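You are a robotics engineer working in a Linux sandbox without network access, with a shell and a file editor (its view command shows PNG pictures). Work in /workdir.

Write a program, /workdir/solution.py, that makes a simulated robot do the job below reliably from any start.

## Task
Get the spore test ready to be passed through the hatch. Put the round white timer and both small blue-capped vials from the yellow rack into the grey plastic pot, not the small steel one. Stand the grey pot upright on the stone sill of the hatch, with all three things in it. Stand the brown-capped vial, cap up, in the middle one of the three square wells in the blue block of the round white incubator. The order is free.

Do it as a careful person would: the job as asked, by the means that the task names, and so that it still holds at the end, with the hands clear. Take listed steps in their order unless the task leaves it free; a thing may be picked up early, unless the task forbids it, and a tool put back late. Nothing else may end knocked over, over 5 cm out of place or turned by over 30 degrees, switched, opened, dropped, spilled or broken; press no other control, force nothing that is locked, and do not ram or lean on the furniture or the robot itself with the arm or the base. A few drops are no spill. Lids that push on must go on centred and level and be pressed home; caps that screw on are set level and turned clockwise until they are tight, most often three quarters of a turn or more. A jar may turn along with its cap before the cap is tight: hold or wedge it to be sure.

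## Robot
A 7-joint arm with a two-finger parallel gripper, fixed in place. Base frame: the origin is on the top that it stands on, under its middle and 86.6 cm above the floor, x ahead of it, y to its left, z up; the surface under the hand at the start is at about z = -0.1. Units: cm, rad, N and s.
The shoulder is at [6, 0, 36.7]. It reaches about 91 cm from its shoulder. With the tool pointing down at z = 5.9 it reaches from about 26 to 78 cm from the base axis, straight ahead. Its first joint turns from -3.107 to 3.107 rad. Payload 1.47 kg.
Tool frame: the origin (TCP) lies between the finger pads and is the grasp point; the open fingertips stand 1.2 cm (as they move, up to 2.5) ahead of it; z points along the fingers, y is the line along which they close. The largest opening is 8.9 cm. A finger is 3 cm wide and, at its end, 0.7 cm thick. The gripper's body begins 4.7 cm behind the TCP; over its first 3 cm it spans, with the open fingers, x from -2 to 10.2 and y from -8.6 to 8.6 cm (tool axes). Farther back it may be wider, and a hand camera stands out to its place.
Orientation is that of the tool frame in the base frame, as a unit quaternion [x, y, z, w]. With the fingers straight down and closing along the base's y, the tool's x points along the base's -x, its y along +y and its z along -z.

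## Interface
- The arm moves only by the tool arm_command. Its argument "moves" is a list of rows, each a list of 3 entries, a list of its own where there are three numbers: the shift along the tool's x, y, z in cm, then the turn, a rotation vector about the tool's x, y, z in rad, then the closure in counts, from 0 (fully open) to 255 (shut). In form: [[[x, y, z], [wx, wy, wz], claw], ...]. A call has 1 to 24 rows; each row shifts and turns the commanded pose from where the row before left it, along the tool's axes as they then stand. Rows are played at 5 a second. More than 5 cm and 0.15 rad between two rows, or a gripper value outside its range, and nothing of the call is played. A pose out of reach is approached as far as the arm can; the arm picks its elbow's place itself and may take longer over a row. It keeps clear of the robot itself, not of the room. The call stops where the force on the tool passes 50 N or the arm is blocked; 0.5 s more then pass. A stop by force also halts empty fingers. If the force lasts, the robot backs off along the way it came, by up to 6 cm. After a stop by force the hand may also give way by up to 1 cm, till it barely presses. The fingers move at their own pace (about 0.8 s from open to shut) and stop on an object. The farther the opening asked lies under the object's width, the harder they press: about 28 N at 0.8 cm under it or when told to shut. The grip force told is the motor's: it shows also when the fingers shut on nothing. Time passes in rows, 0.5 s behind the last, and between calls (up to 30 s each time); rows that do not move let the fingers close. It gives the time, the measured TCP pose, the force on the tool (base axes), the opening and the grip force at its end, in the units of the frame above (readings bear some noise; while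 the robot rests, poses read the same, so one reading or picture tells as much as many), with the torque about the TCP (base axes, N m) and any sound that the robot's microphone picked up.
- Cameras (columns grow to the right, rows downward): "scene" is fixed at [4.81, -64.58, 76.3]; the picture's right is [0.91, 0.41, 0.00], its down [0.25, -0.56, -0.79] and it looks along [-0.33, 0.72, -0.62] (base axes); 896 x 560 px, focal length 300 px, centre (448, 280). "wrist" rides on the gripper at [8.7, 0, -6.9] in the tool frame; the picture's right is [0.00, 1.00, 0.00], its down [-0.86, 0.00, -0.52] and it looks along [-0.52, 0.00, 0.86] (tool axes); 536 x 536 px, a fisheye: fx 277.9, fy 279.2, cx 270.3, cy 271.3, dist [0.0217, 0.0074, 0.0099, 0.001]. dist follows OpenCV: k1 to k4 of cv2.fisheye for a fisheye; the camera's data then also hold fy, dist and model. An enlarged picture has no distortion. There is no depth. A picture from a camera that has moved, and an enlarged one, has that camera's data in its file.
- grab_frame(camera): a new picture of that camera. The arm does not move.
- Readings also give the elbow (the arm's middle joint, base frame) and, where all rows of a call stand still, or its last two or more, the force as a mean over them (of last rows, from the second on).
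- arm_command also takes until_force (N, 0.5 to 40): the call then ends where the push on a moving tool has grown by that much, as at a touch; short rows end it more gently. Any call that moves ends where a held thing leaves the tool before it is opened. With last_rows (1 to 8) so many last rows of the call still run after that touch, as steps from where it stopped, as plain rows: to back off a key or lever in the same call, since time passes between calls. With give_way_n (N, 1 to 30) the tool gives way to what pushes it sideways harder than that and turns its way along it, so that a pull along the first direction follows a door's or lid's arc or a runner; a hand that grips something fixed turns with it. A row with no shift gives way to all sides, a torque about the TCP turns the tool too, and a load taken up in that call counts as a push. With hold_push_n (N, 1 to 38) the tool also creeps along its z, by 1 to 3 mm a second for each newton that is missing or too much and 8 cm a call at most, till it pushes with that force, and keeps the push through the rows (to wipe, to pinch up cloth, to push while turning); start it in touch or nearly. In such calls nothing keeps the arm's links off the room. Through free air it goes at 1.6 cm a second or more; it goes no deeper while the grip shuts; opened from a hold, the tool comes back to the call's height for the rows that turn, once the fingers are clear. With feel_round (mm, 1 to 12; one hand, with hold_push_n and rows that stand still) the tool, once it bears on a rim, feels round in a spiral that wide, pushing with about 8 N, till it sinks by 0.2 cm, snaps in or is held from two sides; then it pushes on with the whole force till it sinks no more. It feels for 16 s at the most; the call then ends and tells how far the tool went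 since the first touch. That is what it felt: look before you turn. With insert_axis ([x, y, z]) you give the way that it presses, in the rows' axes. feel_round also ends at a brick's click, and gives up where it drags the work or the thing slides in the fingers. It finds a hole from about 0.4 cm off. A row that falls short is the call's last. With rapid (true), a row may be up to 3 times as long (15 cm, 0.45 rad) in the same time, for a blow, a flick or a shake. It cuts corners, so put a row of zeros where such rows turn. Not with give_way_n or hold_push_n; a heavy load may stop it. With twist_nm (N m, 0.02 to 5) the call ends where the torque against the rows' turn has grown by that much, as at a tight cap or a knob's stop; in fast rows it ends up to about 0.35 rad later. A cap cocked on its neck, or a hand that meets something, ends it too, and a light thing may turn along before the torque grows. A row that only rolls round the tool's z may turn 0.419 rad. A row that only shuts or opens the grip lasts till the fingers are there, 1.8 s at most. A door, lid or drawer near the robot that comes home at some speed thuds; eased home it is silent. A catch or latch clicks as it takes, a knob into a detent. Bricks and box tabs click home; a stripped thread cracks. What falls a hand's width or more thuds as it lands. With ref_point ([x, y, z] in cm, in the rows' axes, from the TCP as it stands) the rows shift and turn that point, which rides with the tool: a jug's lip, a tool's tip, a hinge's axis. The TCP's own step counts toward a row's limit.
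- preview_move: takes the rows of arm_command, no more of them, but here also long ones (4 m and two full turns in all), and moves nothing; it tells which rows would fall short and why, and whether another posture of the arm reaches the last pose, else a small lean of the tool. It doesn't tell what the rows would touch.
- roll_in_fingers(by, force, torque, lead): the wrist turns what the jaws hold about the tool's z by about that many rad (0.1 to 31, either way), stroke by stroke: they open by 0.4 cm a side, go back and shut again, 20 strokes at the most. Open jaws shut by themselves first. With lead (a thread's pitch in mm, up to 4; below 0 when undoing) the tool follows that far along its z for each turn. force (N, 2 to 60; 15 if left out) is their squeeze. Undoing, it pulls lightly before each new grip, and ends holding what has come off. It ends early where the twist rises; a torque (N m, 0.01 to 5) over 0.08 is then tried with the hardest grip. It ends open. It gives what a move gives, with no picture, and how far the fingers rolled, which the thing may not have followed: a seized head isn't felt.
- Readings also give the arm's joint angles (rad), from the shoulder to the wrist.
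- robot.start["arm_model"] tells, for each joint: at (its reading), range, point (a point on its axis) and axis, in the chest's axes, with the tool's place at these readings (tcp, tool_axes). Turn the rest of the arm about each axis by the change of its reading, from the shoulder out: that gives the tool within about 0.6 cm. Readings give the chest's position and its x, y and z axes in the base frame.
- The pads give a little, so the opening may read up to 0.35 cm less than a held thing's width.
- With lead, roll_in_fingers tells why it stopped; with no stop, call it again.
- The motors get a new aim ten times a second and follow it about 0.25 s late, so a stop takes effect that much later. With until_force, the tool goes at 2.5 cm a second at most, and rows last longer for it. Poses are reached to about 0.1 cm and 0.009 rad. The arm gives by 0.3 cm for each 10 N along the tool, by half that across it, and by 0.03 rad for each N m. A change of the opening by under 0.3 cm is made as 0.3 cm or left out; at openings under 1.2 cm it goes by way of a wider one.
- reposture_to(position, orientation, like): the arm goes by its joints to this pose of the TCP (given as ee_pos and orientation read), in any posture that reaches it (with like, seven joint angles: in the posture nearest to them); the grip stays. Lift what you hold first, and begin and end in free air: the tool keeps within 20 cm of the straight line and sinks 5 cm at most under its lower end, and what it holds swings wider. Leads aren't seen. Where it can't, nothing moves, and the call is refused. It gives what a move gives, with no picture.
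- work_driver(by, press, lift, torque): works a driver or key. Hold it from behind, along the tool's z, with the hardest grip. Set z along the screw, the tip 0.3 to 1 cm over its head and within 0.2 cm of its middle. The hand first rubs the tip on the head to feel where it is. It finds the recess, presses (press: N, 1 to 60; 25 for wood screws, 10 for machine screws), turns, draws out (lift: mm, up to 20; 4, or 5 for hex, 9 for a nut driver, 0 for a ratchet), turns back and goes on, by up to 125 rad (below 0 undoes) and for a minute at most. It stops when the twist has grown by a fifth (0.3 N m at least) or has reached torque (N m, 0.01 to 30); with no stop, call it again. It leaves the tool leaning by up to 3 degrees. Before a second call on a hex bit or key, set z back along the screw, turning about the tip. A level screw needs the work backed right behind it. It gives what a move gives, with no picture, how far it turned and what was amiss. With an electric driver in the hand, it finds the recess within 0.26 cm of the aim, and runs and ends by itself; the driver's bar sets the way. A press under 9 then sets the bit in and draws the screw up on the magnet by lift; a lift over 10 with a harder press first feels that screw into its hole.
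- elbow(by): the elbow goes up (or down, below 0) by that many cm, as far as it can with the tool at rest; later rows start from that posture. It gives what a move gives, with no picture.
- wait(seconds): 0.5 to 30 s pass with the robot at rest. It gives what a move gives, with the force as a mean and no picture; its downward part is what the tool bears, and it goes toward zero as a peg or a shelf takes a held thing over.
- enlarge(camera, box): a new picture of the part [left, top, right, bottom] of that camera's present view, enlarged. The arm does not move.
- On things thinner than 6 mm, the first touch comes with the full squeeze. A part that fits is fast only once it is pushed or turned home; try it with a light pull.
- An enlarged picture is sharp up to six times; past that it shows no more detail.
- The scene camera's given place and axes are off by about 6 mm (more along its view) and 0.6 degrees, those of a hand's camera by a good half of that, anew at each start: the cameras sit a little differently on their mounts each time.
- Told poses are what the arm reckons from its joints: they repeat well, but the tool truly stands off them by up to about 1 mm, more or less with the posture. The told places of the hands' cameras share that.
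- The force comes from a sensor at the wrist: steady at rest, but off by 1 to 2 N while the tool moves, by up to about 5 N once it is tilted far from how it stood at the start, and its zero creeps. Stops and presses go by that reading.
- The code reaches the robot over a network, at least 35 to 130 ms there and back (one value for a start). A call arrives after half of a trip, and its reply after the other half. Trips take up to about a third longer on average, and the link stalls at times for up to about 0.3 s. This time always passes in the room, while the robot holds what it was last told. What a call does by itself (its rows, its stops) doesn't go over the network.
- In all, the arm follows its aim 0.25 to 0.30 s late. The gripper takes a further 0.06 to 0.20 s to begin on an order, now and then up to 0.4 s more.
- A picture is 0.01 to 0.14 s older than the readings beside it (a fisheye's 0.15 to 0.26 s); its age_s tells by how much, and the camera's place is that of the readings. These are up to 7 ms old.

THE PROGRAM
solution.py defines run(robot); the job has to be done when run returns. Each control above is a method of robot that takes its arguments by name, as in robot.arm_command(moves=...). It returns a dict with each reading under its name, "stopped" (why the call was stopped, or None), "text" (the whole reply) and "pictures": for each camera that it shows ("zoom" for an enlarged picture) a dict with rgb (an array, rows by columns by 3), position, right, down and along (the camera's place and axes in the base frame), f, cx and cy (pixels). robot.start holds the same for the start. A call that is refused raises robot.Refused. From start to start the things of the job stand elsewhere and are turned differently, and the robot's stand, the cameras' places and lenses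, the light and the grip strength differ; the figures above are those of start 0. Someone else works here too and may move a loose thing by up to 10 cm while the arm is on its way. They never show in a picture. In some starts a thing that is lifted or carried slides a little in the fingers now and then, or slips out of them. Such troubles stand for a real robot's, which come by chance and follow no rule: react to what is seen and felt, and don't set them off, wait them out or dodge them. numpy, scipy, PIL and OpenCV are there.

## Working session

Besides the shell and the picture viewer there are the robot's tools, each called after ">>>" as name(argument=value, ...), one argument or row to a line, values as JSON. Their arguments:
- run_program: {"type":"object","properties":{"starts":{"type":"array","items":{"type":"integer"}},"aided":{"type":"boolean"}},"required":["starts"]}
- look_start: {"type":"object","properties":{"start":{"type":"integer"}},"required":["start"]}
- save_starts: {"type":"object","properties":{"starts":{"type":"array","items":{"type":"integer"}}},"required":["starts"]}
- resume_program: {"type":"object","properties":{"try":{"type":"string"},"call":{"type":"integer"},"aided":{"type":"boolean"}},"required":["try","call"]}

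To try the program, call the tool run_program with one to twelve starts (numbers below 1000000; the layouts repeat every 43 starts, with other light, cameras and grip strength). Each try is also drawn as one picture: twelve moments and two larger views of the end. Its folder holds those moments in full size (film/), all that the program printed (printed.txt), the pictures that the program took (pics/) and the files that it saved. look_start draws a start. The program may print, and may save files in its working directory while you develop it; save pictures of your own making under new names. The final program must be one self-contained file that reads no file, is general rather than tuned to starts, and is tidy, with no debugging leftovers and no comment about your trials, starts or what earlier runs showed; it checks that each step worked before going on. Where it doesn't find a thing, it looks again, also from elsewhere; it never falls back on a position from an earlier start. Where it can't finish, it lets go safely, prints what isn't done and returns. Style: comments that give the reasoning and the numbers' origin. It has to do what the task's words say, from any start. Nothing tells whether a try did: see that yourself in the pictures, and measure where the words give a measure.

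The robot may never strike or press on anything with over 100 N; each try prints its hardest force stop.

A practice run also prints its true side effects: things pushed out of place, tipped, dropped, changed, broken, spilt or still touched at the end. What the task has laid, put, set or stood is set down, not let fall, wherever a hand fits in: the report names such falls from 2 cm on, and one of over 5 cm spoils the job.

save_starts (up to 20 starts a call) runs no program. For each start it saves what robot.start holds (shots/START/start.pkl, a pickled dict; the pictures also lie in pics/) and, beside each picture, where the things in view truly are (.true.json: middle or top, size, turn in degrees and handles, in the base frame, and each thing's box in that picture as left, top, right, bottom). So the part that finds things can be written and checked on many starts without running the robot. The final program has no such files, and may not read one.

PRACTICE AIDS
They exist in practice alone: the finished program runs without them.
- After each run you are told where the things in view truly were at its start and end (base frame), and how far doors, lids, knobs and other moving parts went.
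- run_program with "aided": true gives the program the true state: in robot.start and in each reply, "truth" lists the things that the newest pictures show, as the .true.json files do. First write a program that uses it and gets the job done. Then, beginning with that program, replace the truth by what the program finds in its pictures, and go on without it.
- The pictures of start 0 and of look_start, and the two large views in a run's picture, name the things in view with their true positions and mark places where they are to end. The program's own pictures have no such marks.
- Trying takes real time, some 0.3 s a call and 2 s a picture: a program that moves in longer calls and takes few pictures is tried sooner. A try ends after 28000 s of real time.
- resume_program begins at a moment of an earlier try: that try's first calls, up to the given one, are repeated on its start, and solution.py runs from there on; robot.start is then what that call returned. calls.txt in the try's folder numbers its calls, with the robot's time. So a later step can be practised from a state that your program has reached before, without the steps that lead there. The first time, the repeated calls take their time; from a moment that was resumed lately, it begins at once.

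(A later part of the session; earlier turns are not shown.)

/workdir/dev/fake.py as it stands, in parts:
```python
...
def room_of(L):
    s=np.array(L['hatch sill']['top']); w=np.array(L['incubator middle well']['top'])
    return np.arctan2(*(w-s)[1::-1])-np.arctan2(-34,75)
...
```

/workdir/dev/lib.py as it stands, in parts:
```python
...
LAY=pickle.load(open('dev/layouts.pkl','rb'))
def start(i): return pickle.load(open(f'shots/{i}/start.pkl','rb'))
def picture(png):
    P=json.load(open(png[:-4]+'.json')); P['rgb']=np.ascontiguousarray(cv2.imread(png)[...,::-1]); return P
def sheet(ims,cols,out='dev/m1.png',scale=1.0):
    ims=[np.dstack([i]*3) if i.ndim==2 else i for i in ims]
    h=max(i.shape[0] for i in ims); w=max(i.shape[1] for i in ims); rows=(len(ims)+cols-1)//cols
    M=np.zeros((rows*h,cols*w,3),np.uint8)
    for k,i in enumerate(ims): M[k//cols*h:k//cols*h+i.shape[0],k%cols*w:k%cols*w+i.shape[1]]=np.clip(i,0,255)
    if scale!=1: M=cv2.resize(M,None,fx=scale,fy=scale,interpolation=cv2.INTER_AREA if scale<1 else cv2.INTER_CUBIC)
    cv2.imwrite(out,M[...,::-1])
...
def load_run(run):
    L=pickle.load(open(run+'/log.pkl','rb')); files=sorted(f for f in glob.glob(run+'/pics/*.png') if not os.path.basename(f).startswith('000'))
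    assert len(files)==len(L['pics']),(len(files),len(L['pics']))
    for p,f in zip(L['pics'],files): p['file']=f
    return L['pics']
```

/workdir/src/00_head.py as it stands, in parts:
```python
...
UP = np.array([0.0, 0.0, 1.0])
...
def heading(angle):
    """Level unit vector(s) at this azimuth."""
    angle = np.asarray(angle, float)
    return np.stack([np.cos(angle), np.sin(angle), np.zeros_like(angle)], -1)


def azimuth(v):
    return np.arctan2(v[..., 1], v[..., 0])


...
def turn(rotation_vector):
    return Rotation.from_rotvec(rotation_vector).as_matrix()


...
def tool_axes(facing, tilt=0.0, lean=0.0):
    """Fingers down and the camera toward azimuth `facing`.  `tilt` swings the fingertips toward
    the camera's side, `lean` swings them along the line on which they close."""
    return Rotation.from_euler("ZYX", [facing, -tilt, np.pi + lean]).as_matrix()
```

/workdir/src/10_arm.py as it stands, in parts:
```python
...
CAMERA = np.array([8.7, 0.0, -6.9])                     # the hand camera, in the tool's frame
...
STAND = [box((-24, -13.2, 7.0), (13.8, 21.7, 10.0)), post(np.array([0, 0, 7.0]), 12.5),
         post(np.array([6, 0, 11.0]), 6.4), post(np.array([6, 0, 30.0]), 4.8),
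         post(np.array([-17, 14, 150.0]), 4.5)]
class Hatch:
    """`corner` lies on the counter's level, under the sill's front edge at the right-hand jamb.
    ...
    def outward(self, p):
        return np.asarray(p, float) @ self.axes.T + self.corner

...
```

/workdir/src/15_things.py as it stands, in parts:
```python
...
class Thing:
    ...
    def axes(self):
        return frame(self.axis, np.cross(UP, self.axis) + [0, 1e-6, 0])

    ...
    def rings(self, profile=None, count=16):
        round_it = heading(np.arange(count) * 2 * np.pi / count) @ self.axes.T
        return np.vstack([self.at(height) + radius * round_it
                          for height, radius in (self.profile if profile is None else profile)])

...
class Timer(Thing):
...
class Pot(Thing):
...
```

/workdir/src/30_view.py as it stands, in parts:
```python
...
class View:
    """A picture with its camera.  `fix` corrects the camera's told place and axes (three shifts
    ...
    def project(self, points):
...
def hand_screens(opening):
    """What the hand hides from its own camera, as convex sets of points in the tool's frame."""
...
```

```bash
cd /workdir; cat src/50_job.py; cat dev/cam.py
```

```text
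# ---------------------------------------------------------------------------- the job

# Where the first pictures are taken from: distance from the shoulder toward the rack, height, and
# the hand's facing and tilt.  The rack stands on the open counter, so there is room above it even
# before the walls are known, and the turns between the pictures calibrate the camera.
SURVEY = ((36, 25, 0.0, 0.1), (38, 22, -1.1, 0.4), (46, 20, 0.2, 0.9), (38, 24, 1.2, 0.7), (34, 26, 2.1, 0.6))
Goal = namedtuple("Goal", "foot cost")


class Job:
    def __init__(self, robot):
        self.robot, self.hand = robot, Hand(robot)
        self.eyes = Eyes(robot, self.hand)
        self.bearing = self.counter = self.hatch = self.rack = self.block = None
        self.corridor = []                              # stands in for the walls until they are found
        self.bare = np.zeros((0, 3))                    # places on the counter with nothing on them
        self.things = []
        self.held = self.grip = None
        self.riders = []                                # what lies in the held thing
        self.failures = Counter()
        self.shunned = []                               # grasps that failed: (place, closing line)

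    # ------------------------------------------------------------------------ what is where

    def all(self, kind):
        return [thing for thing in self.things if isinstance(thing, kind)]

    def one(self, kind):
        return next(iter(self.all(kind)), None)

    def contents(self, thing):
        return [other for other in self.things
                if isinstance(thing, Pot) and other is not thing and thing.holds(other.middle)]

    def well(self):
        return self.block.centre - (BLOCK_TOP - WELL_FLOOR) * UP

    def in_well(self, vial):
        # The well lets a vial lean by 13 degrees at most, which puts its cap 0.9 off the middle.
        off = vial.cap - self.well() - (VIAL_LENGTH - CAP_LENGTH / 2) * UP
        return np.linalg.norm(off[:2]) < 1.1 and abs(off[2]) < 0.9

    def on_sill(self, pot):
        x, y, z = self.hatch.inward(pot.foot)
        return (pot.axis[2] > 0.99 and abs(z - SILL_HEIGHT) < 1
                and -HATCH_WIDTH + 8 < x < -8 and POT_FOOT + 2 < y < SILL_DEPTH - POT_FOOT)

    def obstacles(self, *without):
        # The counter is told half a centimetre low: fingertips must come close to it.
        floor = 10 if self.counter is None else self.counter - 0.5
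        found = STAND + [lambda p: p[..., 2] - floor]
        found += self.hatch.obstacles() if self.hatch else self.corridor
        if self.rack:
            for width, top in ((RACK_BAR, 0), (RACK_WIDTH, RACK_FLOOR - RACK_TOP - 0.5)):
                found.append(box((-RACK_LENGTH / 2, -width / 2, -RACK_TOP), (RACK_LENGTH / 2, width / 2, top),
                                 self.rack.centre, self.rack.yaw))
        if self.block:
            found.append(post(self.block.centre, INCUBATOR_RADIUS))
        gone = [*without, self.held, *self.riders]
        return found + [thing.distance for thing in self.things if thing not in gone]

    # ------------------------------------------------------------------------ looking

    def go(self, place, axes):
        way = self.hand.best_way(place[None, None], axes[None], np.zeros(1), self.obstacles(),
                                 self.hand.opening, self.hand.load)
        if way:
            self.hand.travel(way, self.obstacles())
        return way

    def look_at(self, point, size=None, slant=0.55, distance=22, count=2):
        """Pictures of `point` from `count` sides, about `slant` off the vertical; enlarged to
        `size` cm if that is given."""
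        hand, views = self.hand, []
        # The point is to show clear of the fingers, or, with an empty hand, just ahead of them.
        aims = (0.13,) if self.held else (0.13, 0.42)
        facings, slants, aims = np.array(list(itertools.product(
            np.arange(16) * np.pi / 8, (-0.45, -0.25, 0, 0.25, 0.45, 0.65), aims))).T
        axes = np.array([tool_axes(*pose) for pose in zip(facings, slants + aims)])
        sights = np.array([-tool @ tilted(aim) for tool, aim in zip(axes, aims)])
        places = point - distance * sights - axes @ CAMERA
        cost = np.abs(np.abs(slants) - slant) + 0.3 * aims
        for _ in range(count):
            way = hand.best_way(places[:, None], axes, cost, self.obstacles(), hand.opening, hand.load)
            if not way:
                break
            hand.travel(way, self.obstacles())
            views.append(self.eyes.zoom(point, size, self.screens()) if size else self.eyes.snap(self.screens()))
            apart = np.arccos(np.clip(sights @ sights[way.index], -1, 1))
            cost = cost + 3 * np.maximum(1.4 * slant - apart, 0)
        return views

    def screens(self):
        return [self.in_hand().rings()] if self.held else []

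    def survey(self):
        """Finds everything afresh."""
        hand = self.hand
        hand.grip(WIDE_OPEN)
        if self.bearing is None:
            self.get_bearings()
        views = []
        for reach, height, facing, tilt in SURVEY:
            place = hand.arm.shoulder * [1, 1, 0] + reach * heading(self.bearing) + height * UP
            if self.go(place, tool_axes(self.bearing + facing, tilt)):
                views.append(self.eyes.snap())
        if self.hatch is None:
            self.eyes.fix, self.counter = calibrate(views)
            self.hatch = find_hatch(views, self.counter)
        self.bare = find_bare(views, self.counter)
        self.rack = find_rack(views, self.counter)
        self.block = find_block(views, self.counter)
        self.things = find_round_things(views, self.counter, self.hatch)
        close = self.look_at(self.block.centre, size=14, slant=0.3, distance=18)
        self.block = find_block(close, self.counter, self.block)
        views += close + self.look_at(self.one(Pot).middle, slant=0.25, distance=20)
        self.things += find_vials(views, self.counter)

    def get_bearings(self):
        """The rack lies along the counter.  Until the walls are found, the arm strays no farther
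        to either side of that line than it already is, or than the survey needs."""
        hand = self.hand
        rack = find_rack([View(picture) for picture in self.robot.start["pictures"].values()], 0)
        self.bearing = azimuth(rack.centre - hand.arm.shoulder)
        centres, radii, wanted = hand.arm.balls(hand.posture[None], hand_balls(hand.opening))
        for side in heading(rack.yaw + np.array([0.5, -0.5]) * np.pi):
            limit = max((centres @ side + radii + wanted).max(), rack.centre @ side + 31)
            self.corridor.append(lambda p, side=side, limit=limit: limit - p @ side)

    def confirm(self, thing):
        """Makes sure from where the hand is that `thing` still stands in its place, and mends
        that place by what little it is off."""
        view = self.eyes.zoom(thing.middle, 3 * thing.profile[:, 1].max() + 5, self.screens())
        seen = refit(thing, [view])
        if seen is None:
            raise Trouble(f"the {thing.name} isn't where it was")
        shift = seen.foot - thing.foot
        for part in [thing] + self.contents(thing):
            part.foot = part.foot + shift
        return shift

    def inspect(self, vial):
        """A vial is small and may lean or lie, so it gets a close look from two sides."""
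        seen = fit_vial(self.look_at(vial.middle, size=10), vial, self.counter)
        if seen is None:
            raise Trouble(f"the {vial.name} isn't where it was")
        vial.foot, vial.axis = seen.foot, seen.axis

    # ------------------------------------------------------------------------ choosing a grip

    def way_to_take(self, thing, grip):
        places, axes = thing.tool_poses(grip)
        cost = 0.5 * np.abs(axes[:, 2, 1] - (0 if thing.lies else grip.axis[1]))
        for place, line in self.shunned:
            cost += 0.4 * (np.linalg.norm(places - place, axis=1) < 4) * (np.abs(axes[:, :, 1] @ line) > 0.85)
        return self.hand.best_way(np.stack([places + axes @ grip.way, places], 1), axes, cost,
                                  self.obstacles(thing), grip.opening)

    def way_to_put(self, thing, grip, goals, drop):
        """Straight down by `drop` onto one of the goals, and away again with open fingers."""
        poses = [thing.placed(goal.foot).tool_poses(grip) for goal in goals]
        places, axes = (np.concatenate(part) for part in zip(*poses))
        cost = np.repeat([goal.cost for goal in goals], len(places) // len(goals))
        return self.hand.best_way(np.stack([places + drop * UP, places, places + axes @ grip.way], 1), axes,
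                                  cost, self.obstacles(thing, *self.contents(thing)), grip.release)

    def choose_grip(self, thing, goals, drop):
        """The grip that leaves most room both where the thing is and where it is to go."""
        best, best_merit = None, -np.inf
        for grip in thing.grips():
            if 2 - grip.cost < best_merit + 0.25:       # it couldn't be much better
                continue
            take = self.way_to_take(thing, grip)
            put = take and goals and self.way_to_put(thing, grip, goals, drop)
            if put and take.merit + put.merit - grip.cost > best_merit:
                best, best_merit = (grip, take), take.merit + put.merit - grip.cost
        if best is None:
            raise Trouble(f"no grip on the {thing.name} has room")
        return best

    # ------------------------------------------------------------------------ taking and putting

    def in_hand(self):
        place, axes = self.hand.measured()
        return self.held.placed(place + axes @ self.grip.foot, axes @ self.grip.axis)

    def holding(self):
        return bool(self.held) and self.held.width[0] < self.hand.opening < self.held.width[1]

    def hold(self, thing, grip):
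        """Notes how `thing` sits in the fingers, or with None that they are empty."""
        if thing is not self.held:
            self.riders = self.contents(thing)
        self.held, self.grip = thing, grip
        self.hand.load, self.hand.level = NO_LOAD, None
        if thing:
            points = thing.placed(grip.foot, grip.axis).rings(count=12)
            self.hand.load = np.column_stack([points, np.zeros(len(points)), np.ones(len(points))])
            self.hand.level = grip.axis if isinstance(thing, Pot) and not thing.lies else None

    def take(self, thing, grip, way):
        hand = self.hand
        hand.grip(grip.opening)
        hand.travel(way, self.obstacles())
        above, place = way.stops + self.confirm(thing)
        hand.slide(above)
        blocked = hand.slide(place, speed=2.5, until_force=5)
        if not blocked:
            hand.grip(grip.closed)
            self.hold(thing, grip)
        if not self.holding():
            self.hold(None, None)
            self.shunned.append((place, way.axes[:, 1]))
            hand.grip(grip.opening)
            hand.slide(above)
            raise Trouble(f"the fingers {'met something beside' if blocked else 'missed'} the {thing.name}")
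        # A vial leaves its hole along its own axis; what stands under the edge of the robot's
        # plate comes out from under it.
        up = UP if thing.lies else thing.axis
        if tightness(thing.rings() + 3 * up, 0, 1, STAND) < 0.7:
            up = unit(up + 1.2 * heading(azimuth(thing.foot)))
        stopped = hand.slide(place + 0.6 * UP, speed=3) or hand.slide(hand.place + 6 * up, speed=5)
        if stopped or not self.holding():
            raise Trouble(f"lifting the {thing.name} failed ({stopped})")

    def put(self, goals, drop, sight=None, speed=1.5):
        """Sets the held thing down on one of the goals.  `sight` takes a fresh look at what the
        goals belong to and tells how far that is off."""
        hand, thing = self.hand, self.held
        way = self.way_to_put(thing, self.grip, goals, drop)
        if not way:
            raise Trouble(f"there is no room to put the {thing.name}")
        hand.travel(way, self.obstacles())
        foot = way.stops[1] + way.axes @ self.grip.foot + (sight() if sight else 0)

        # It may have slid in the fingers on the way.
        expected = self.in_hand()
        seen = fit_held(self.eyes.zoom(expected.middle, 3 * thing.profile[:, 1].max() + 3), expected, hand.measured())
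        if seen:
            place, axes = hand.measured()
            self.hold(thing, self.grip._replace(foot=(seen.foot - place) @ axes, axis=seen.axis @ axes))
        axes = turn(np.cross(hand.axes @ self.grip.axis, UP)) @ hand.axes
        place = foot - axes @ self.grip.foot
        hand.slide(place + drop * UP, axes)

        touched = (hand.slide(place + 0.6 * UP, speed=speed, until_force=4)
                   or hand.slide(place - 1.2 * UP, speed=0.6, until_force=4))
        if not self.holding():
            raise Trouble(f"the {thing.name} slipped out of the fingers")
        if not touched or hand.place[2] > place[2] + 1.3:
            hand.slide(place + drop * UP, speed=4)
            raise Trouble(f"the {thing.name} didn't come to rest where it should")

        # Whatever it holds has come along.
        before = thing.placed(thing.foot, thing.axis)
        spin = self.hand.axes @ self.taken_with.T
        for rider in self.riders:
            rider.foot, rider.axis = foot + spin @ (rider.foot - before.foot), spin @ rider.axis
        thing.foot, thing.axis = foot, UP
        grip = self.grip
        hand.grip(grip.release)
        self.hold(None, None)
        hand.slide(hand.place + hand.axes @ grip.way, speed=4)

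    def carry(self, thing, goals, drop, **how):
        self.take(thing, *self.choose_grip(thing, goals, drop))
        self.taken_with = self.hand.axes
        self.put(goals, drop, **how)
        self.confirm(thing)

    # ------------------------------------------------------------------------ the steps

    def free_spots(self, thing):
        """Bare places on the counter, near where the thing is."""
        others = self.obstacles(thing, *self.contents(thing))
        need = thing.profile[:, 1].max() + 2.5
        room = tightness(self.bare[:, None] + 5 * UP, need, 1, others[:len(STAND)] + others[len(STAND) + 1:])
        spots = self.bare[room > 0]
        away = np.linalg.norm((spots - thing.foot)[:, :2], axis=1)
        return [Goal(spots[k], 0.01 * away[k]) for k in np.argsort(away)[:60:5]]

    def make_ready(self, thing):
        """What has fallen over is first stood up on the counter."""
        if isinstance(thing, Vial):
            self.inspect(thing)
        if thing.lies:
            self.carry(thing, self.free_spots(thing), 2.5)
            if isinstance(thing, Vial):
                self.inspect(thing)

    def incubate(self, vial):
        def sight():
            seen = find_block([self.eyes.zoom(self.block.centre, 12, self.screens())], self.counter, self.block)
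            if seen is None:
                raise Trouble("the incubator isn't where it was")
            shift, self.block = seen.centre - self.block.centre, seen
            return shift

        self.carry(vial, [Goal(self.well(), 0)], BLOCK_TOP - WELL_FLOOR + 1.3, sight=sight, speed=0.6)

    def pack(self, thing):
        # The timer goes to one side of the pot's floor.  That leaves a sickle for the vials, the
        # first of which keeps off its widest place, so that the second finds room as well.
        pot, timer = self.one(Pot), self.one(Timer)
        inside = self.contents(pot)
        radii = (1.2,) if thing is timer else (3.5, 3.75)
        goals = []
        for radius, angle in itertools.product(radii, np.arange(36) * np.pi / 18):
            foot = pot.at(POT_FLOOR) + radius * heading(angle)
            gap = min([other.distance(thing.placed(foot).rings()).min() for other in inside], default=1)
            cost = max(0.7 - gap, 0)
            if inside == [timer]:
                cost += 2 * abs(abs(wrap(angle - azimuth(pot.foot - timer.foot))) - 0.35)
            goals.append(Goal(foot, cost))
        if inside:
            goals = sorted(goals, key=lambda goal: goal.cost)[:30]
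        self.carry(thing, goals, POT_HEIGHT + 1.3, sight=lambda: self.confirm(pot))

    def shelve(self, pot):
        # Near the jamb the sill is in easy reach; the pot goes well in from its edge.
        goals = [Goal(self.hatch.outward([x, 12, SILL_HEIGHT]), 0.01 * abs(x + 20)) for x in (-14, -20, -26, -32)]
        self.carry(pot, goals, 2.0)

    def open_steps(self):
        pot, timer, brown = self.one(Pot), self.one(Timer), self.one(BrownVial)
        steps = [(brown, self.incubate)] if not self.in_well(brown) else []
        steps += [(thing, self.pack) for thing in [timer] + self.all(BlueVial) if thing not in self.contents(pot)]
        if not self.on_sill(pot):
            steps.append((pot, self.shelve))
        return [(thing, step) for thing, step in steps if self.failures[thing.name] < 4]

    def recover(self):
        if self.holding():
            self.put(self.free_spots(self.held), 2.5)
        self.hold(None, None)
        self.robot.wait(seconds=2)

    def work(self):
        for _ in range(6):
            self.survey()
            steps = self.open_steps()
            if not steps:
                return
            for thing, step in steps:
                try:
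                    self.make_ready(thing)
                    step(thing)
                except Trouble as trouble:
                    print(f"Looking again: {trouble}.")
                    self.failures[thing.name] += 1
                    self.recover()
                    break


def run(robot):
    Job(robot).work()
import numpy as np, cv2, pickle, glob
from scipy.spatial.transform import Rotation as Rot
from scipy.optimize import least_squares
np.set_printoptions(precision=2,suppress=True,linewidth=160)
class View:
    def __init__(s,P,fix=None):
        s.rgb=P['rgb']; s.P=P
        s.told_p=np.array(P['position'],float)
        s.told_R=Rot.from_matrix(np.column_stack([P['right'],P['down'],P['along']])).as_matrix()
        s.f=np.array([P['f'],P.get('fy',P['f'])]); s.c=np.array([P['cx'],P['cy']]); s.k=P.get('dist') if P.get('model')=='fisheye' else None
        s.set(np.zeros(6) if fix is None else fix)
    def set(s,d):
        s.p=s.told_p+s.told_R@d[:3]; s.R=s.told_R@Rot.from_rotvec(d[3:6]).as_matrix()
    def proj(s,X):
        c=(np.asarray(X,float)-s.p)@s.R
        if s.k is None: return c[...,:2]/np.maximum(c[...,2:],1e-6)*s.f+s.c-0.5
        r=np.maximum(np.hypot(c[...,0],c[...,1]),1e-9); t=np.arctan2(r,c[...,2]); t2=t*t; k=s.k
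        td=t*(1+t2*(k[0]+t2*(k[1]+t2*(k[2]+t2*k[3]))))
        return c[...,:2]*(td/r)[...,None]*s.f+s.c-0.5
    def ray_c(s,uv):
        m=(np.asarray(uv,float)+0.5-s.c)/s.f
        if s.k is None: d=np.concatenate([m,np.ones(m.shape[:-1]+(1,))],-1); return d/np.linalg.norm(d,axis=-1,keepdims=True)
        td=np.maximum(np.linalg.norm(m,axis=-1),1e-9); t=td.copy(); k=s.k
        for _ in range(8):
            t2=t*t; t=t-(t*(1+t2*(k[0]+t2*(k[1]+t2*(k[2]+t2*k[3]))))-td)/(1+t2*(3*k[0]+t2*(5*k[1]+t2*(7*k[2]+t2*9*k[3]))))
        return np.concatenate([m*(np.sin(t)/td)[...,None],np.cos(t)[...,None]],-1)
    def ray(s,uv): return s.ray_c(uv)@s.R.T
    def plane(s,uv,z):
        d=s.ray(uv); return s.p+d*((z-s.p[2])/d[...,2])[...,None]
    def ortho(s,x0,y0,nx,ny,res,z,img=None):
        g=np.stack(np.meshgrid(x0+res*np.arange(nx),y0+res*np.arange(ny)),-1); X=np.concatenate([g,np.full((ny,nx,1),z)],-1)
        uv=s.proj(X).astype(np.float32)
        return cv2.remap(s.rgb if img is None else img,uv[...,0],uv[...,1],cv2.INTER_LINEAR),uv,X
def matches(V,z,box,res=0.1,half=20,search=14,step=30,far=55):
    x0,y0,x1,y1=box; nx,ny=int((x1-x0)/res),int((y1-y0)/res); O=[]
    for v in V:
        g=cv2.cvtColor(v.rgb,cv2.COLOR_RGB2GRAY).astype(np.float32)
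        o,uv,X=v.ortho(x0,y0,nx,ny,res,z,np.log(g+10))
        d=X-v.p; dist=np.linalg.norm(d,axis=-1)
        ok=(uv[...,0]>3)&(uv[...,0]<532)&(uv[...,1]>3)&(uv[...,1]<440)&(dist<far)&(-d[...,2]/dist>0.55)&(np.linalg.norm(uv-v.c,axis=-1)<300)
        o=cv2.GaussianBlur(o,(0,0),1.0)-cv2.GaussianBlur(o,(0,0),4)
        O.append((np.clip(o,-.12,.12),cv2.erode(ok.astype(np.uint8),np.ones((2*half+1,)*2),borderValue=0)))
    M=[]; m=half+search
    for i in range(len(V)):
        for j in range(i+1,len(V)):
            for r in range(m,ny-m,step):
                for c in range(m,nx-m,step):
                    if not(O[i][1][r,c] and O[j][1][r,c]): continue
                    S=cv2.matchTemplate(O[j][0][r-m:r+m+1,c-m:c+m+1],O[i][0][r-half:r+half+1,c-half:c+half+1],cv2.TM_CCOEFF_NORMED)
                    _,b,_,(a,e)=cv2.minMaxLoc(S)
                    if b<0.6 or not(0<a<2*search and 0<e<2*search): continue
                    dx=0.5*(S[e,a-1]-S[e,a+1])/(S[e,a-1]-2*b+S[e,a+1]); dy=0.5*(S[e-1,a]-S[e+1,a])/(S[e-1,a]-2*b+S[e+1,a])
                    A=np.array([x0+c*res,y0+r*res,z]); Bq=A+res*np.array([a+dx-search,e+dy-search,0])
                    M.append((i,j,V[i].ray_c(V[i].proj(A)),V[j].ray_c(V[j].proj(Bq)),b))
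    return M
def solve(V,M,x0):
    I=np.array([m[0] for m in M]);J=np.array([m[1] for m in M]);a=np.array([m[2] for m in M]);b=np.array([m[3] for m in M])
    TP=np.array([v.told_p for v in V]);TR=np.array([v.told_R for v in V])
    def hit(x,I,a):
        p=TP[I]+TR[I]@x[:3]; d=np.einsum('nij,nj->ni',TR[I],a@Rot.from_rotvec(x[3:6]).as_matrix().T)
        return (p+d*((x[6]-p[:,2])/d[:,2])[:,None])[:,:2]
    f=lambda x:(hit(x,I,a)-hit(x,J,b)).ravel()
    r=least_squares(f,x0,loss='soft_l1',f_scale=0.05,x_scale=[1,1,1,.02,.02,.02,1])
    return r.x,np.linalg.norm(r.fun.reshape(-1,2),axis=1),I,J
def load(run): return [pickle.load(open(f,'rb')) for f in sorted(glob.glob(run+'/pic*.pkl'))]
def calib(V,box,z=-0.4,verbose=True):
    x=np.r_[np.zeros(6),z]
    for it in range(2):
        M=matches(V,x[6],box)
        x,res,I,J=solve(V,M,x)
        for v in V: v.set(x)
        if verbose: print(len(M),x[:3],np.degrees(x[3:6]),'z %.3f'%x[6],'res',np.percentile(res,[50,90]).round(3))
    return x
def tri(obs):
    A=np.zeros((3,3));b=np.zeros(3)
    for v,uv in obs:
        d=v.ray(np.array(uv,float));Q=np.eye(3)-np.outer(d,d);A+=Q;b+=Q@v.p
    X=np.linalg.solve(A,b); return X,[float(np.linalg.norm(v.proj(X)-uv).round(1)) for v,uv in obs]
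```

```bash
cd /workdir; cat dev/t7.py; ls runs; ls runs/012_start2 runs/012_start2/pics | head -30; OMP_NUM_THREADS=1 python - <<'E'
exec(open('dev/lib.py').read())
L=load_run('runs/012_start2')
sheet([picture(p['file'])['rgb'] for p in L[:9]],3)
for k,t in L[4]['truth'].items(): print(k,t)
E
```

```text
exec(open('/workdir/dev/lib.py').read())
P=load_run(sys.argv[1]); ims=[]
for k,p in list(enumerate(P))[int(sys.argv[2]):int(sys.argv[3])]:
    im=picture(p['file'])['rgb']; im=cv2.resize(im,(536,536)); cv2.putText(im,'%d %s'%(k,'/'.join(p['stack'][1:3])),(5,25),0,0.8,(255,0,0),2); ims.append(im)
sheet(ims,7,scale=0.5)
002_start1
005_start0
006_start0
007_start0
008_start19
008_start21
008_start6
009_start0
010_start0
010_start1
010_start2
010_start3
010_start4
010_start5
011_start0
011_start1
012_start14
012_start19
012_start2
012_start21
012_start3
012_start31
012_start4
012_start5
012_start6
012_start7
012_start8
012_start9
runs/012_start2:
calls.txt
film
film.png
log.pkl
pics
printed.txt
solution.py

runs/012_start2/pics:
000_scene.json
000_scene.png
000_wrist.json
000_wrist.png
005_wrist.json
005_wrist.png
008_wrist.json
008_wrist.png
012_wrist.json
012_wrist.png
016_wrist.json
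016_wrist.png
019_wrist.json
019_wrist.png
023_zoom.json
023_zoom.png
026_zoom.json
026_zoom.png
030_wrist.json
030_wrist.png
kitchen timer {'name': 'kitchen timer', 'centre': [22.6, -24.6, 0.8], 'size': [6.2, 6.2, 3.4], 'yaw': -151.0, 'tilt': 0, 'foot_top_z': [-0.9, 2.6]}
drip pot {'name': 'drip pot', 'centre': [21.4, 12.0, 2.2], 'size': [12.4, 12.4, 6.1], 'yaw': -21.0, 'tilt': 0, 'foot_top_z': [-0.9, 5.2]}
blue-capped control spore vial {'name': 'blue-capped control spore vial', 'centre': [50.7, -11.4, 2.5], 'size': [1.2, 1.2, 5.6], 'yaw': -5.0, 'tilt': 0, 'foot_top_z': [-0.3, 5.3]}
blue-capped processed spore vial {'name': 'blue-capped processed spore vial', 'centre': [54.9, -11.8, 2.5], 'size': [1.2, 1.2, 5.6], 'yaw': -5.0, 'tilt': 0, 'foot_top_z': [-0.3, 5.3]}
hatch sill {'name': 'hatch sill', 'top': [12.3, 42.1, 6.9], 'size': [72.0, 14.0], 'yaw': -5.0}
brown-capped processed spore vial {'name': 'brown-capped processed spore vial', 'centre': [46.6, -11.1, 2.5], 'size': [1.2, 1.2, 5.6], 'yaw': -5.0, 'tilt': 0, 'foot_top_z': [-0.3, 5.3]}
incubator middle well {'name': 'incubator middle well', 'top': [84.1, 1.7, 3.1], 'size': [1.5, 1.5], 'yaw': -5.0}
hatch right bolt {'name': 'hatch right bolt', 'centre': [50.4, 27.5, 56.4], 'handles': [[47.9, 26.2, 56.4]], 'moves': 'slides', 'axis': [-1.0, 0.09, 0.0], 'now': 0.0, 'shut_open': [0.0, 4.0]}
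vial rack {'name': 'vial rack', 'centre': [52.8, -11.6, 0.6], 'size': [26.0, 6.4, 3.0], 'yaw': -5.0, 'tilt': 0, 'foot_top_z': [-0.9, 2.1]}
dial {'name': 'dial', 'centre': [22.6, -24.6, 3.9], 'moves': 'turns', 'axis': [0.0, 0.0, -1.0], 'pivot': [22.6, -24.6, 3.1], 'now': 0.0, 'shut_open': [0.0, 355.0]}
gallipot {'name': 'gallipot', 'centre': [61.9, 11.7, 1.3], 'size': [7.6, 7.6, 4.4], 'yaw': -5.0, 'tilt': 0, 'foot_top_z': [-0.9, 3.6]}
spore incubator {'name': 'spore incubator', 'centre': [84.1, 1.7, 2.6], 'size': [12.8, 12.8, 7.0], 'yaw': -5.0, 'tilt': 0, 'foot_top_z': [-0.9, 6.1]}
```

View /workdir/dev/m1.png

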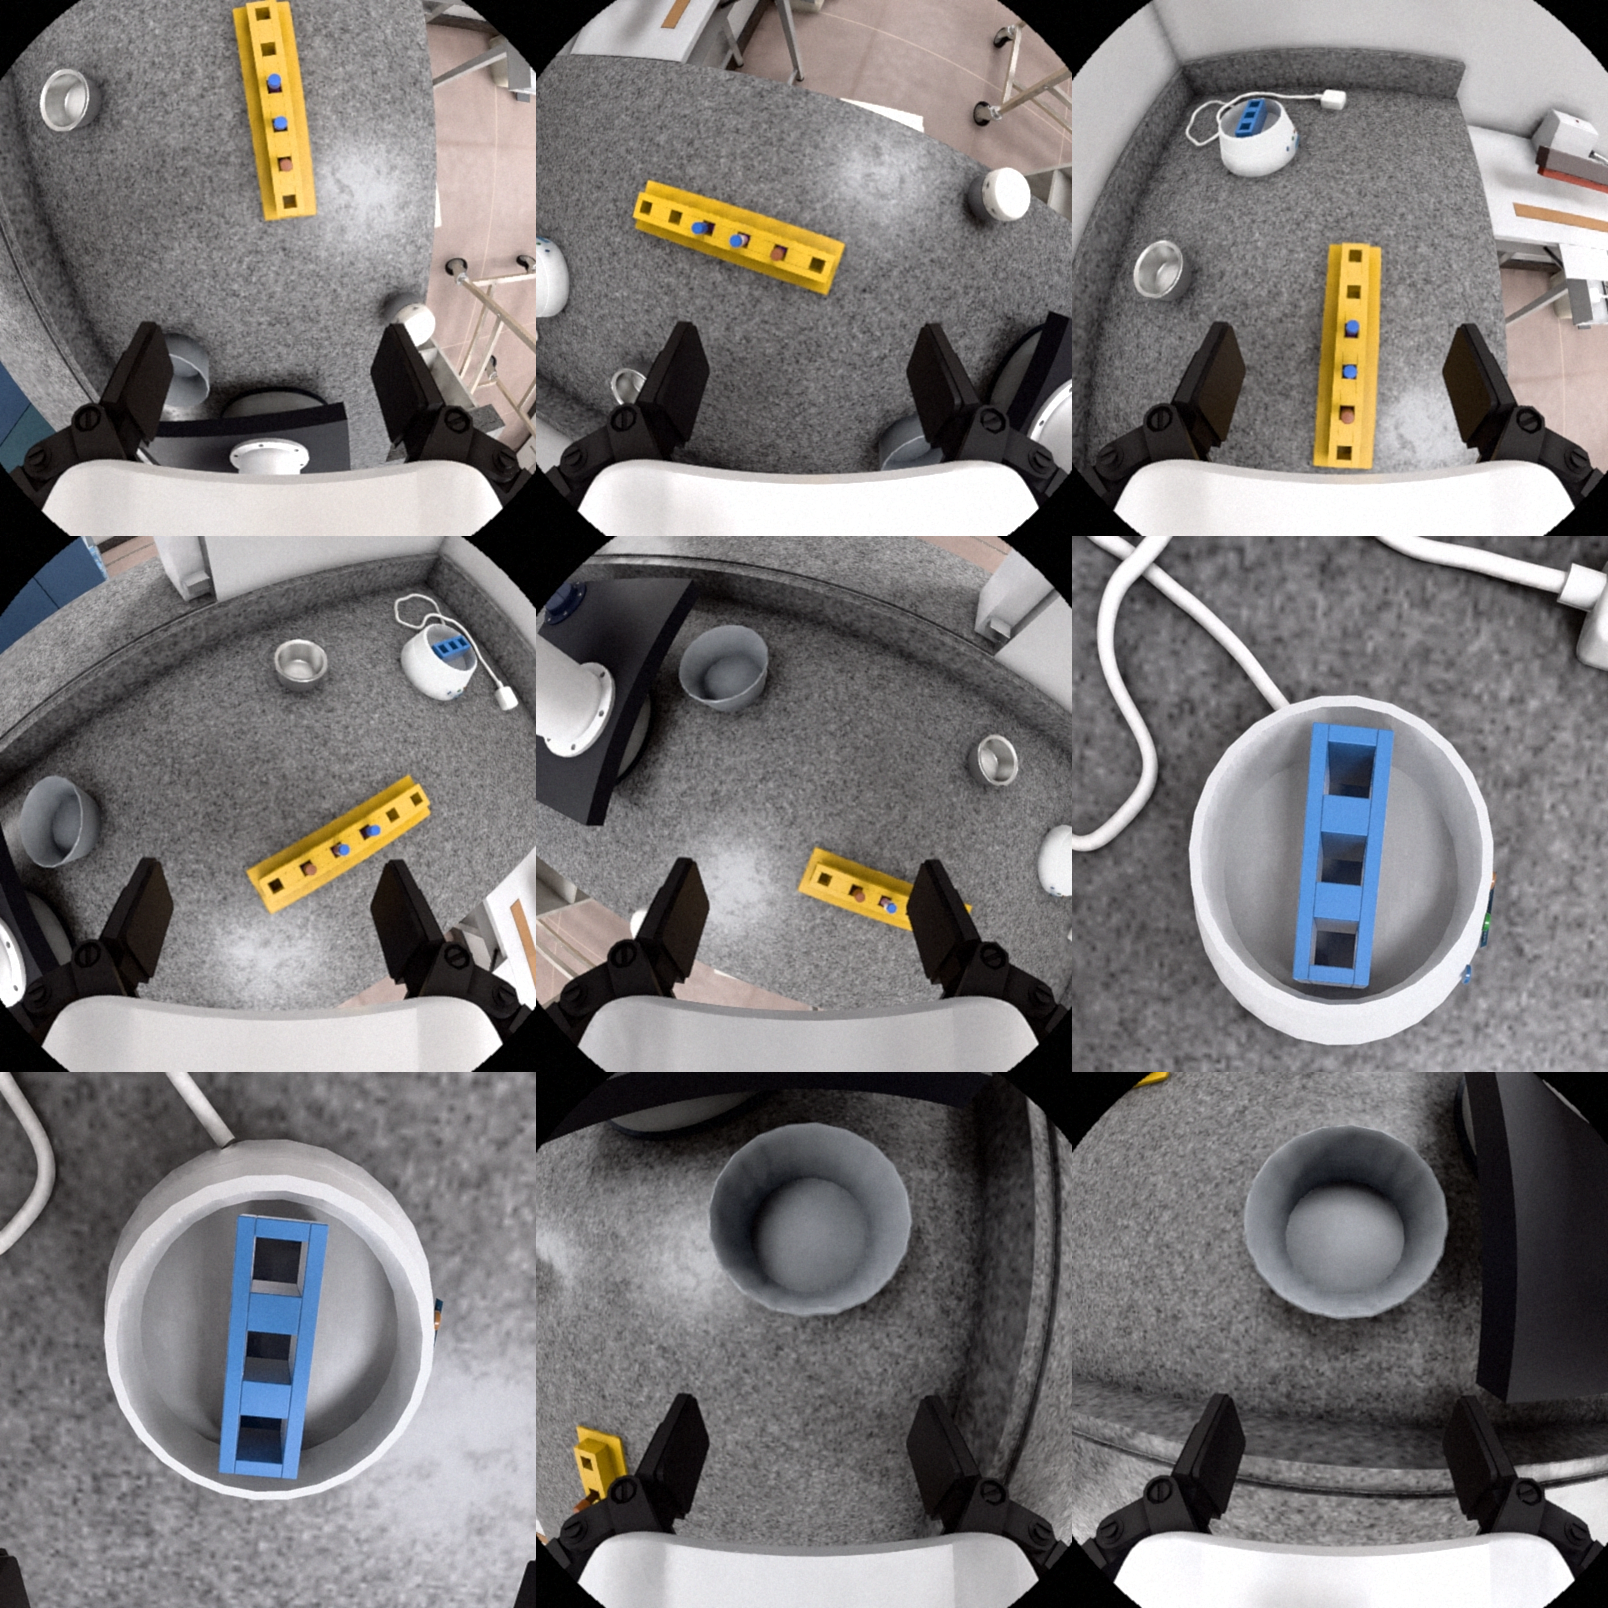

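```bash
cd /workdir; cat dev/fake.py; cat dev/t8.py; OMP_NUM_THREADS=1 python - <<'E'
exec(open('dev/lib.py').read())
print(type(LAY),len(LAY))
k=list(LAY)[0] if isinstance(LAY,dict) else 0
print(LAY[k].keys())
for i in range(43):
    T=LAY[i]; print(i,*['%s %s'%(n[:5],np.round(T[n].get('centre',T[n].get('top'))[:2]).astype(int)) for n in ('kitchen timer','drip pot','vial rack','hatch sill','incubator middle well') if n in T],T['hatch sill']['yaw'])
E
```

```text
exec(open('/workdir/dev/lib.py').read())
import copy
BLUE=['blue-capped control spore vial','blue-capped processed spore vial']; BROWN='brown-capped processed spore vial'
NAMES={'grey pot':['drip pot'],'timer':['kitchen timer'],'steel pot':['gallipot'],'blue-capped vial':BLUE,'brown-capped vial':[BROWN]}
T={}; JOB=[None]
exec(open('dev/stub.py').read())
def room_of(L):
    s=np.array(L['hatch sill']['top']); w=np.array(L['incubator middle well']['top'])
    return np.arctan2(*(w-s)[1::-1])-np.arctan2(-34,75)
def refit(thing,views): return thing
def fit_vial(v,vial,c): return vial
def fit_held(*a): return None
Eyes.snap=lambda s,*a:None; Eyes.zoom=lambda s,*a:None
class Fake:
    class Refused(Exception): pass
    def __init__(s,st):
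        s.start=st; s.arm=Arm(st); s.q=np.array(st['joint angles']); s.op=8.88; s.gaps=[]; s.swings=0
    def rep(s,stopped=None):
        p,A,_,_=s.arm.forward(s.q[None]); return {'ee_pos':p[0],'orientation':Rotation.from_matrix(A[0]).as_quat(),'opening':s.op,'joint angles':s.q,'stopped':stopped}
    def wait(s,seconds): return s.rep()
    def reposture_to(s,position,orientation,like):
        q=s.q+np.linspace(0,1,30)[:,None]*(np.array(like)-s.q); s.swings+=1
        if JOB[0].hatch is None:
            c,r,w=s.arm.balls(q,hand_balls(8.8)); g=(np.min([o(c) for o in s.H.obstacles()],0)-r).min(1); s.gaps.append('%.0f/%.0f'%(g[0],g.min()) if not s.gaps else '%.0f'%g.min())
        s.q=np.array(like); return s.rep()
    def arm_command(s,moves,**k):
        p,A,_,_=s.arm.forward(s.q[None]); p,A=p[0],A[0]; J=JOB[0]
        for d,w,c in moves: p=p+A@d; A=A@turn(w)
        o=8.88*(1-c/255)
        s.op=o if o>1.3 else (s.w if s.op>1.3 else s.op)
        stop=None
        if 'until_force' in k and J.held and np.linalg.norm(d)<0.125 and np.linalg.norm(np.sum([m[0] for m in moves],0))>1.7 and len(moves)<17: p=p+1.2*UP; stop='touch'
        if np.any([m[0] for m in moves]): s.q=s.arm.solve(p[None],A[None],s.q[None])[0][0]
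        return s.rep(stop)
def setup(i):
    T.clear(); T.update(copy.deepcopy(LAY[i%43])); a=room_of(T); T['hatch sill']['yaw']=np.degrees(a)
    st=start(i); R=Fake(st); J=JOB[0]=Job(R); z=T['vial rack']['foot_top_z'][0]
    o=np.array(T['hatch sill']['top']); o[2]=z; R.H=Hatch(o+turn(a*UP)@[42,-12.3,0],a)
    cg=J.choose_grip; J.notes=[]
    def choose(thing,goals,drop):
        g,w=cg(thing,goals,drop); R.w=np.mean(thing.width); p=J.way_to_put(thing,g,goals,drop)
        rm=J.hand.room(J.hand.arm.solve(p.stops[1][None],p.axes[None],p.posture[None])[0],J.obstacles(thing,*J.contents(thing)),g.release,NO_LOAD)[0]
        J.notes.append('%s t%.1f %.2f/%.2f(%.2f)'%(thing.name[:5],np.arctan2(g.axis[0],-g.axis[2]),w.merit,p.merit,rm)); return g,w
    J.choose_grip=choose
    return R,J
if __name__=='__main__':
    for i in map(int,sys.argv[1:]):
        t=time.time(); R,J=setup(i)
        try:
            J.survey()
            for th,step in J.open_steps(): J.make_ready(th); step(th)
        except Trouble as e: J.notes.append('TROUBLE '+str(e))
        print(i,','.join(R.gaps),'sw',R.swings,'%.0fs'%(time.time()-t),' | '.join(J.notes),flush=True)
exec(open('/workdir/dev/fake.py').read().split("if __name__")[0])
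for i in range(60):
    R,J=setup(i); J.get_bearings(); h=J.hand; ok=[]
    for reach,height,facing,tilt in SURVEY:
        try: ok.append(bool(J.go(h.arm.shoulder*[1,1,0]+reach*heading(J.bearing)+height*UP,tool_axes(J.bearing+facing,tilt))))
        except Trouble: ok.append('T')
    g=[float(x) for x in R.gaps[0].split('/')+R.gaps[1:]]
    if ok!=[True]*5 or len(R.gaps)>5 or min(g)<min(g[0],10): print(i,ok,R.gaps)
<class 'dict'> 43
dict_keys(['kitchen timer', 'drip pot', 'blue-capped control spore vial', 'blue-capped processed spore vial', 'brown-capped processed spore vial', 'incubator middle well', 'vial rack', 'gallipot', 'dial', 'hatch sill'])
0 kitch [ 41 -10] drip  [41 25] vial  [53  0] hatch [ 7 49] incub [83 17] 1.0
1 kitch [ 11 -41] drip  [30 -6] vial  [ 31 -41] hatch [36 26] incub [ 63 -52] -46.0
2 kitch [ 23 -25] drip  [21 12] vial  [ 53 -12] hatch [12 42] incub [84  2] -5.0
3 kitch [22 -8] drip  [53 10] vial  [60 -7] hatch [14 41] incub [90  9] 2.0
4 kitch [ 28 -13] drip  [ 48 -13] vial  [ 37 -39] hatch [39 28] incub [ 70 -48] -43.0
5 kitch [ 18 -42] drip  [ 37 -12] vial  [ 36 -42] hatch [39 25] incub [ 69 -52] -45.0
6 kitch [ 12 -16] drip  [35 -7] vial  [ 40 -39] hatch [43 28] incub [ 72 -49] -45.0
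7 kitch [ 13 -22] drip  [38 14] vial  [ 55 -10] hatch [ 8 39] incub [84  8] 2.0
8 kitch [ 16 -28] drip  [ 46 -20] vial  [ 37 -46] hatch [40 21] incub [ 70 -56] -45.0
9 kitch [24 -6] drip  [35  3] vial  [ 40 -35] hatch [42 32] incub [ 73 -44] -44.0
10 kitch [ 16 -15] drip  [41 -6] vial  [ 40 -34] hatch [41 33] incub [ 73 -42] -43.0
11 kitch [ 24 -26] drip  [ 34 -16] vial  [ 39 -44] hatch [39 24] incub [ 72 -52] -43.0
12 kitch [ 26 -38] drip  [ 43 -21] vial  [ 39 -39] hatch [41 28] incub [ 72 -48] -43.0
13 kitch [27  8] drip  [44 11] vial  [61 -2] hatch [11 42] incub [89 17] 7.0
14 kitch [21 -5] drip  [49 -7] vial  [ 41 -37] hatch [38 30] incub [ 74 -43] -39.0
15 kitch [  9 -20] drip  [ 51 -19] vial  [ 44 -38] hatch [45 30] incub [ 76 -46] -43.0
16 kitch [23 18] drip  [51 26] vial  [60  1] hatch [15 51] incub [90 17] 0.0
17 kitch [ 26 -43] drip  [ 32 -10] vial  [ 40 -43] hatch [46 24] incub [ 73 -54] -47.0
18 kitch [24  2] drip  [27 17] vial  [57  0] hatch [12 50] incub [87 16] 0.0
19 kitch [ 16 -14] drip  [ 44 -15] vial  [ 38 -46] hatch [46 20] incub [ 69 -58] -49.0
20 kitch [ 13 -25] drip  [34 -1] vial  [ 36 -40] hatch [41 28] incub [ 68 -50] -46.0
21 kitch [21  4] drip  [ 39 -20] vial  [ 42 -40] hatch [45 28] incub [ 75 -49] -44.0
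22 kitch [ 19 -29] drip  [ 38 -27] vial  [ 34 -47] hatch [44 20] incub [ 65 -60] -51.0
23 kitch [ 26 -16] drip  [42 -9] vial  [ 32 -42] hatch [36 26] incub [ 64 -52] -45.0
24 kitch [ 41 -20] drip  [36 -4] vial  [ 35 -40] hatch [35 28] incub [ 68 -48] -42.0
25 kitch [25 -5] drip  [44 -3] vial  [ 45 -36] hatch [45 31] incub [ 78 -45] -42.0
26 kitch [  8 -29] drip  [ 33 -18] vial  [ 26 -43] hatch [37 24] incub [ 58 -56] -51.0
27 kitch [ 19 -17] drip  [ 52 -19] vial  [ 38 -46] hatch [40 22] incub [ 71 -55] -44.0
28 kitch [ 22 -44] drip  [31  2] vial  [ 36 -39] hatch [33 29] incub [ 69 -46] -40.0
29 kitch [ 18 -16] drip  [ 43 -12] vial  [ 32 -39] hatch [39 28] incub [ 64 -50] -48.0
30 kitch [  6 -25] drip  [47 -7] vial  [ 36 -38] hatch [40 30] incub [ 68 -48] -45.0
31 kitch [ 12 -19] drip  [29 10] vial  [50 -4] hatch [ 4 44] incub [80 13] 2.0
32 kitch [32  2] drip  [ 52 -13] vial  [ 34 -36] hatch [45 30] incub [ 66 -50] -51.0
33 kitch [ 18 -28] drip  [ 34 -12] vial  [ 41 -39] hatch [40 28] incub [ 74 -47] -41.0
34 kitch [ 46 -19] drip  [40 16] vial  [57 -8] hatch [15 44] incub [88  7] -3.0
35 kitch [ 19 -19] drip  [32 14] vial  [ 59 -13] hatch [17 40] incub [90  1] -4.0
36 kitch [27  2] drip  [50 -9] vial  [ 44 -40] hatch [44 27] incub [ 76 -49] -43.0
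37 kitch [27 -5] drip  [46 -8] vial  [ 36 -39] hatch [40 28] incub [ 69 -49] -45.0
38 kitch [22 -5] drip  [38  2] vial  [ 38 -34] hatch [40 34] incub [ 71 -43] -44.0
39 kitch [ 16 -22] drip  [34 -2] vial  [ 44 -32] hatch [40 35] incub [ 78 -38] -38.0
40 kitch [  9 -20] drip  [26 -4] vial  [ 37 -39] hatch [37 28] incub [ 70 -47] -42.0
41 kitch [ 37 -24] drip  [43 -6] vial  [ 40 -38] hatch [39 29] incub [ 74 -46] -41.0
42 kitch [  7 -19] drip  [ 31 -33] vial  [ 28 -51] hatch [39 16] incub [ 60 -64] -51.0
```

```bash
cd /workdir; cat > dev/t10.py <<'E'
exec(open('/workdir/dev/fake.py').read().split("if __name__")[0])
P0=start(0)['pictures']['wrist']; V0=View(P0); p0=np.array(start(0)['ee_pos']); A0=Rotation.from_quat(start(0)['orientation']).as_matrix()
V0=View(P0,screens=[p0+s@A0.T for s in hand_screens(8.88)])
def vis(place,axes,pts):
    same=p0+((pts-place)@axes)@A0.T; px=V0.project(same); ok=(px>2).all(-1)&(px<533).all(-1)
    px=np.clip(px,0,535).astype(int); ok&=V0.clear[px[:,1],px[:,0]]>0
    cam=place+axes@CAMERA; seg=cam+(pts-cam)*np.linspace(0,1,60)[:,None,None]
    return ok&(np.min([o(seg) for o in STAND],0)>0).all(0)
def test(S):
    rows=[]
    for i in range(43):
        T=LAY[i]; c=np.array(T['vial rack']['centre']); sh=np.array([6,0,0.]); b=azimuth(c-sh); a=room_of(T)
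        o=np.array(T['hatch sill']['top']); o[2]=0; H=Hatch(o+turn(a*UP)@[42,-12.3,0],a)
        foot=lambda n:np.array(T[n]['centre'])*[1,1,0]
        sets=[Timer(foot('kitchen timer')).rings(),Pot(foot('drip pot')).rings(),Timer(foot('incubator middle well') if 0 else np.array(T['incubator middle well']['top'])*[1,1,0]).rings(),
              Pot(H.outward([-20,12,7.8])).rings(),H.outward([[x,y,7.8] for x in range(-36,3,2) for y in range(0,20,2)])]
        r=[[vis(sh+reach*heading(b)+h*UP,tool_axes(b+f,t),s) for s in sets] for reach,h,f,t in S]
        rows.append([sum(x[k].mean()>0.9 for x in r) for k in range(4)]+[(np.sum([x[4] for x in r],0)>=2).mean()])
    rows=np.array(rows)
    print(S,'\n timer',np.bincount(rows[:,0].astype(int)),'pot',np.bincount(rows[:,1].astype(int)),'inc',np.bincount(rows[:,2].astype(int)),'sillpot',np.bincount(rows[:,3].astype(int)),'sill',np.percentile(rows[:,4],[0,25,50]))
if __name__=='__main__':
    test(SURVEY)
    test(((36,25,0,0.1),(38,24,-1.9,0.6),(38,22,-1.0,0.5),(46,20,0.2,0.9),(38,26,1.2,1.1),(36,26,1.9,1.05)))
    test(((36,25,0,0.1),(40,24,-2.1,0.6),(46,20,-0.2,0.9),(38,26,1.1,1.1),(42,26,1.8,1.1),(38,26,2.5,0.6)))
    test(((32,27,0,0.1),(40,26,-2.1,0.7),(46,22,-0.2,0.9),(38,28,1.1,1.1),(44,28,1.8,1.1),(38,26,2.6,0.6)))
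    test(((32,27,0,0.1),(40,26,-2.2,0.7),(34,26,-1.2,0.3),(46,22,0,0.9),(38,28,1.1,1.1),(44,28,1.8,1.1),(38,26,2.6,0.6)))
E
OMP_NUM_THREADS=1 python dev/t10.py
```

```text
((36, 25, 0.0, 0.1), (38, 22, -1.1, 0.4), (46, 20, 0.2, 0.9), (38, 24, 1.2, 0.7), (34, 26, 2.1, 0.6)) 
 timer [ 0  5 24  9  5] pot [ 0  0 14 25  4] inc [ 0  0 43] sillpot [29 14] sill [0.73 0.85 0.88]
((36, 25, 0, 0.1), (38, 24, -1.9, 0.6), (38, 22, -1.0, 0.5), (46, 20, 0.2, 0.9), (38, 26, 1.2, 1.1), (36, 26, 1.9, 1.05)) 
 timer [ 0  3 18 19  2  1] pot [ 0  8 15 16  4] inc [ 0  0 43] sillpot [ 0  0 43] sill [0.95 1.   1.  ]
((36, 25, 0, 0.1), (40, 24, -2.1, 0.6), (46, 20, -0.2, 0.9), (38, 26, 1.1, 1.1), (42, 26, 1.8, 1.1), (38, 26, 2.5, 0.6)) 
 timer [ 0  0 12 22  8  1] pot [ 0  1  5 15 21  1] inc [ 0  0 20 23] sillpot [ 0  0 43] sill [0.88 1.   1.  ]
((32, 27, 0, 0.1), (40, 26, -2.1, 0.7), (46, 22, -0.2, 0.9), (38, 28, 1.1, 1.1), (44, 28, 1.8, 1.1), (38, 26, 2.6, 0.6)) 
 timer [ 0  0 11 21 10  1] pot [ 0  0  4 18 21] inc [ 0  0  5 38] sillpot [ 0  0 43] sill [0.92 1.   1.  ]
((32, 27, 0, 0.1), (40, 26, -2.2, 0.7), (34, 26, -1.2, 0.3), (46, 22, 0, 0.9), (38, 28, 1.1, 1.1), (44, 28, 1.8, 1.1), (38, 26, 2.6, 0.6)) 
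 timer [ 0  0  0 14 26  2  1] pot [ 0  0  1  9 32  1] inc [ 0  0  5 38] sillpot [ 0  0 43] sill [0.92 1.   1.  ]
```

```bash
cd /workdir; python - <<'E'
import re
s=open('src/50_job.py').read()
s=re.sub(r"SURVEY = \(.*\n","SURVEY = ((32, 27, 0.0, 0.1), (40, 26, -2.1, 0.7), (46, 22, -0.2, 0.9),\n          (38, 28, 1.1, 1.1), (44, 28, 1.8, 1.1), (38, 26, 2.6, 0.6))\n",s,1)
open('src/50_job.py','w').write(s)
E
sed -i 's/\[True\]\*5 or len(R.gaps)>5/[True]*6 or len(R.gaps)>6/' dev/t8.py; time OMP_NUM_THREADS=1 python dev/t8.py
```

```text
9 [True, True, True, True, True, True] ['2/2', '10', '12', '20', '20', '25', '28', '29']
13 [True, True, True, True, True, True] ['2/2', '19', '18', '18', '19', '22', '24']
19 ['T', True, True, True, True, True] ['4/4', '5', '7', '19', '21', '23', '25']
26 [True, True, True, True, True, True] ['-2/-2', '8', '16', '17', '18', '19', '22']
28 [True, True, True, True, True, True] ['3/3', '10', '10', '16', '18', '18', '19', '23']
37 [True, True, True, True, True, True] ['-1/-1', '21', '19', '19', '21', '23', '25']
40 [True, True, True, True, True, True] ['3/3', '14', '18', '19', '19', '21', '24']
59 [True, True, True, True, True, True] ['10/10', '30', '20', '20', '27', '31', '32']<stdin>:3: DeprecationWarning: 'count' is passed as positional argument

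real	0m19.766s
user	0m19.315s
sys	0m0.456s
```

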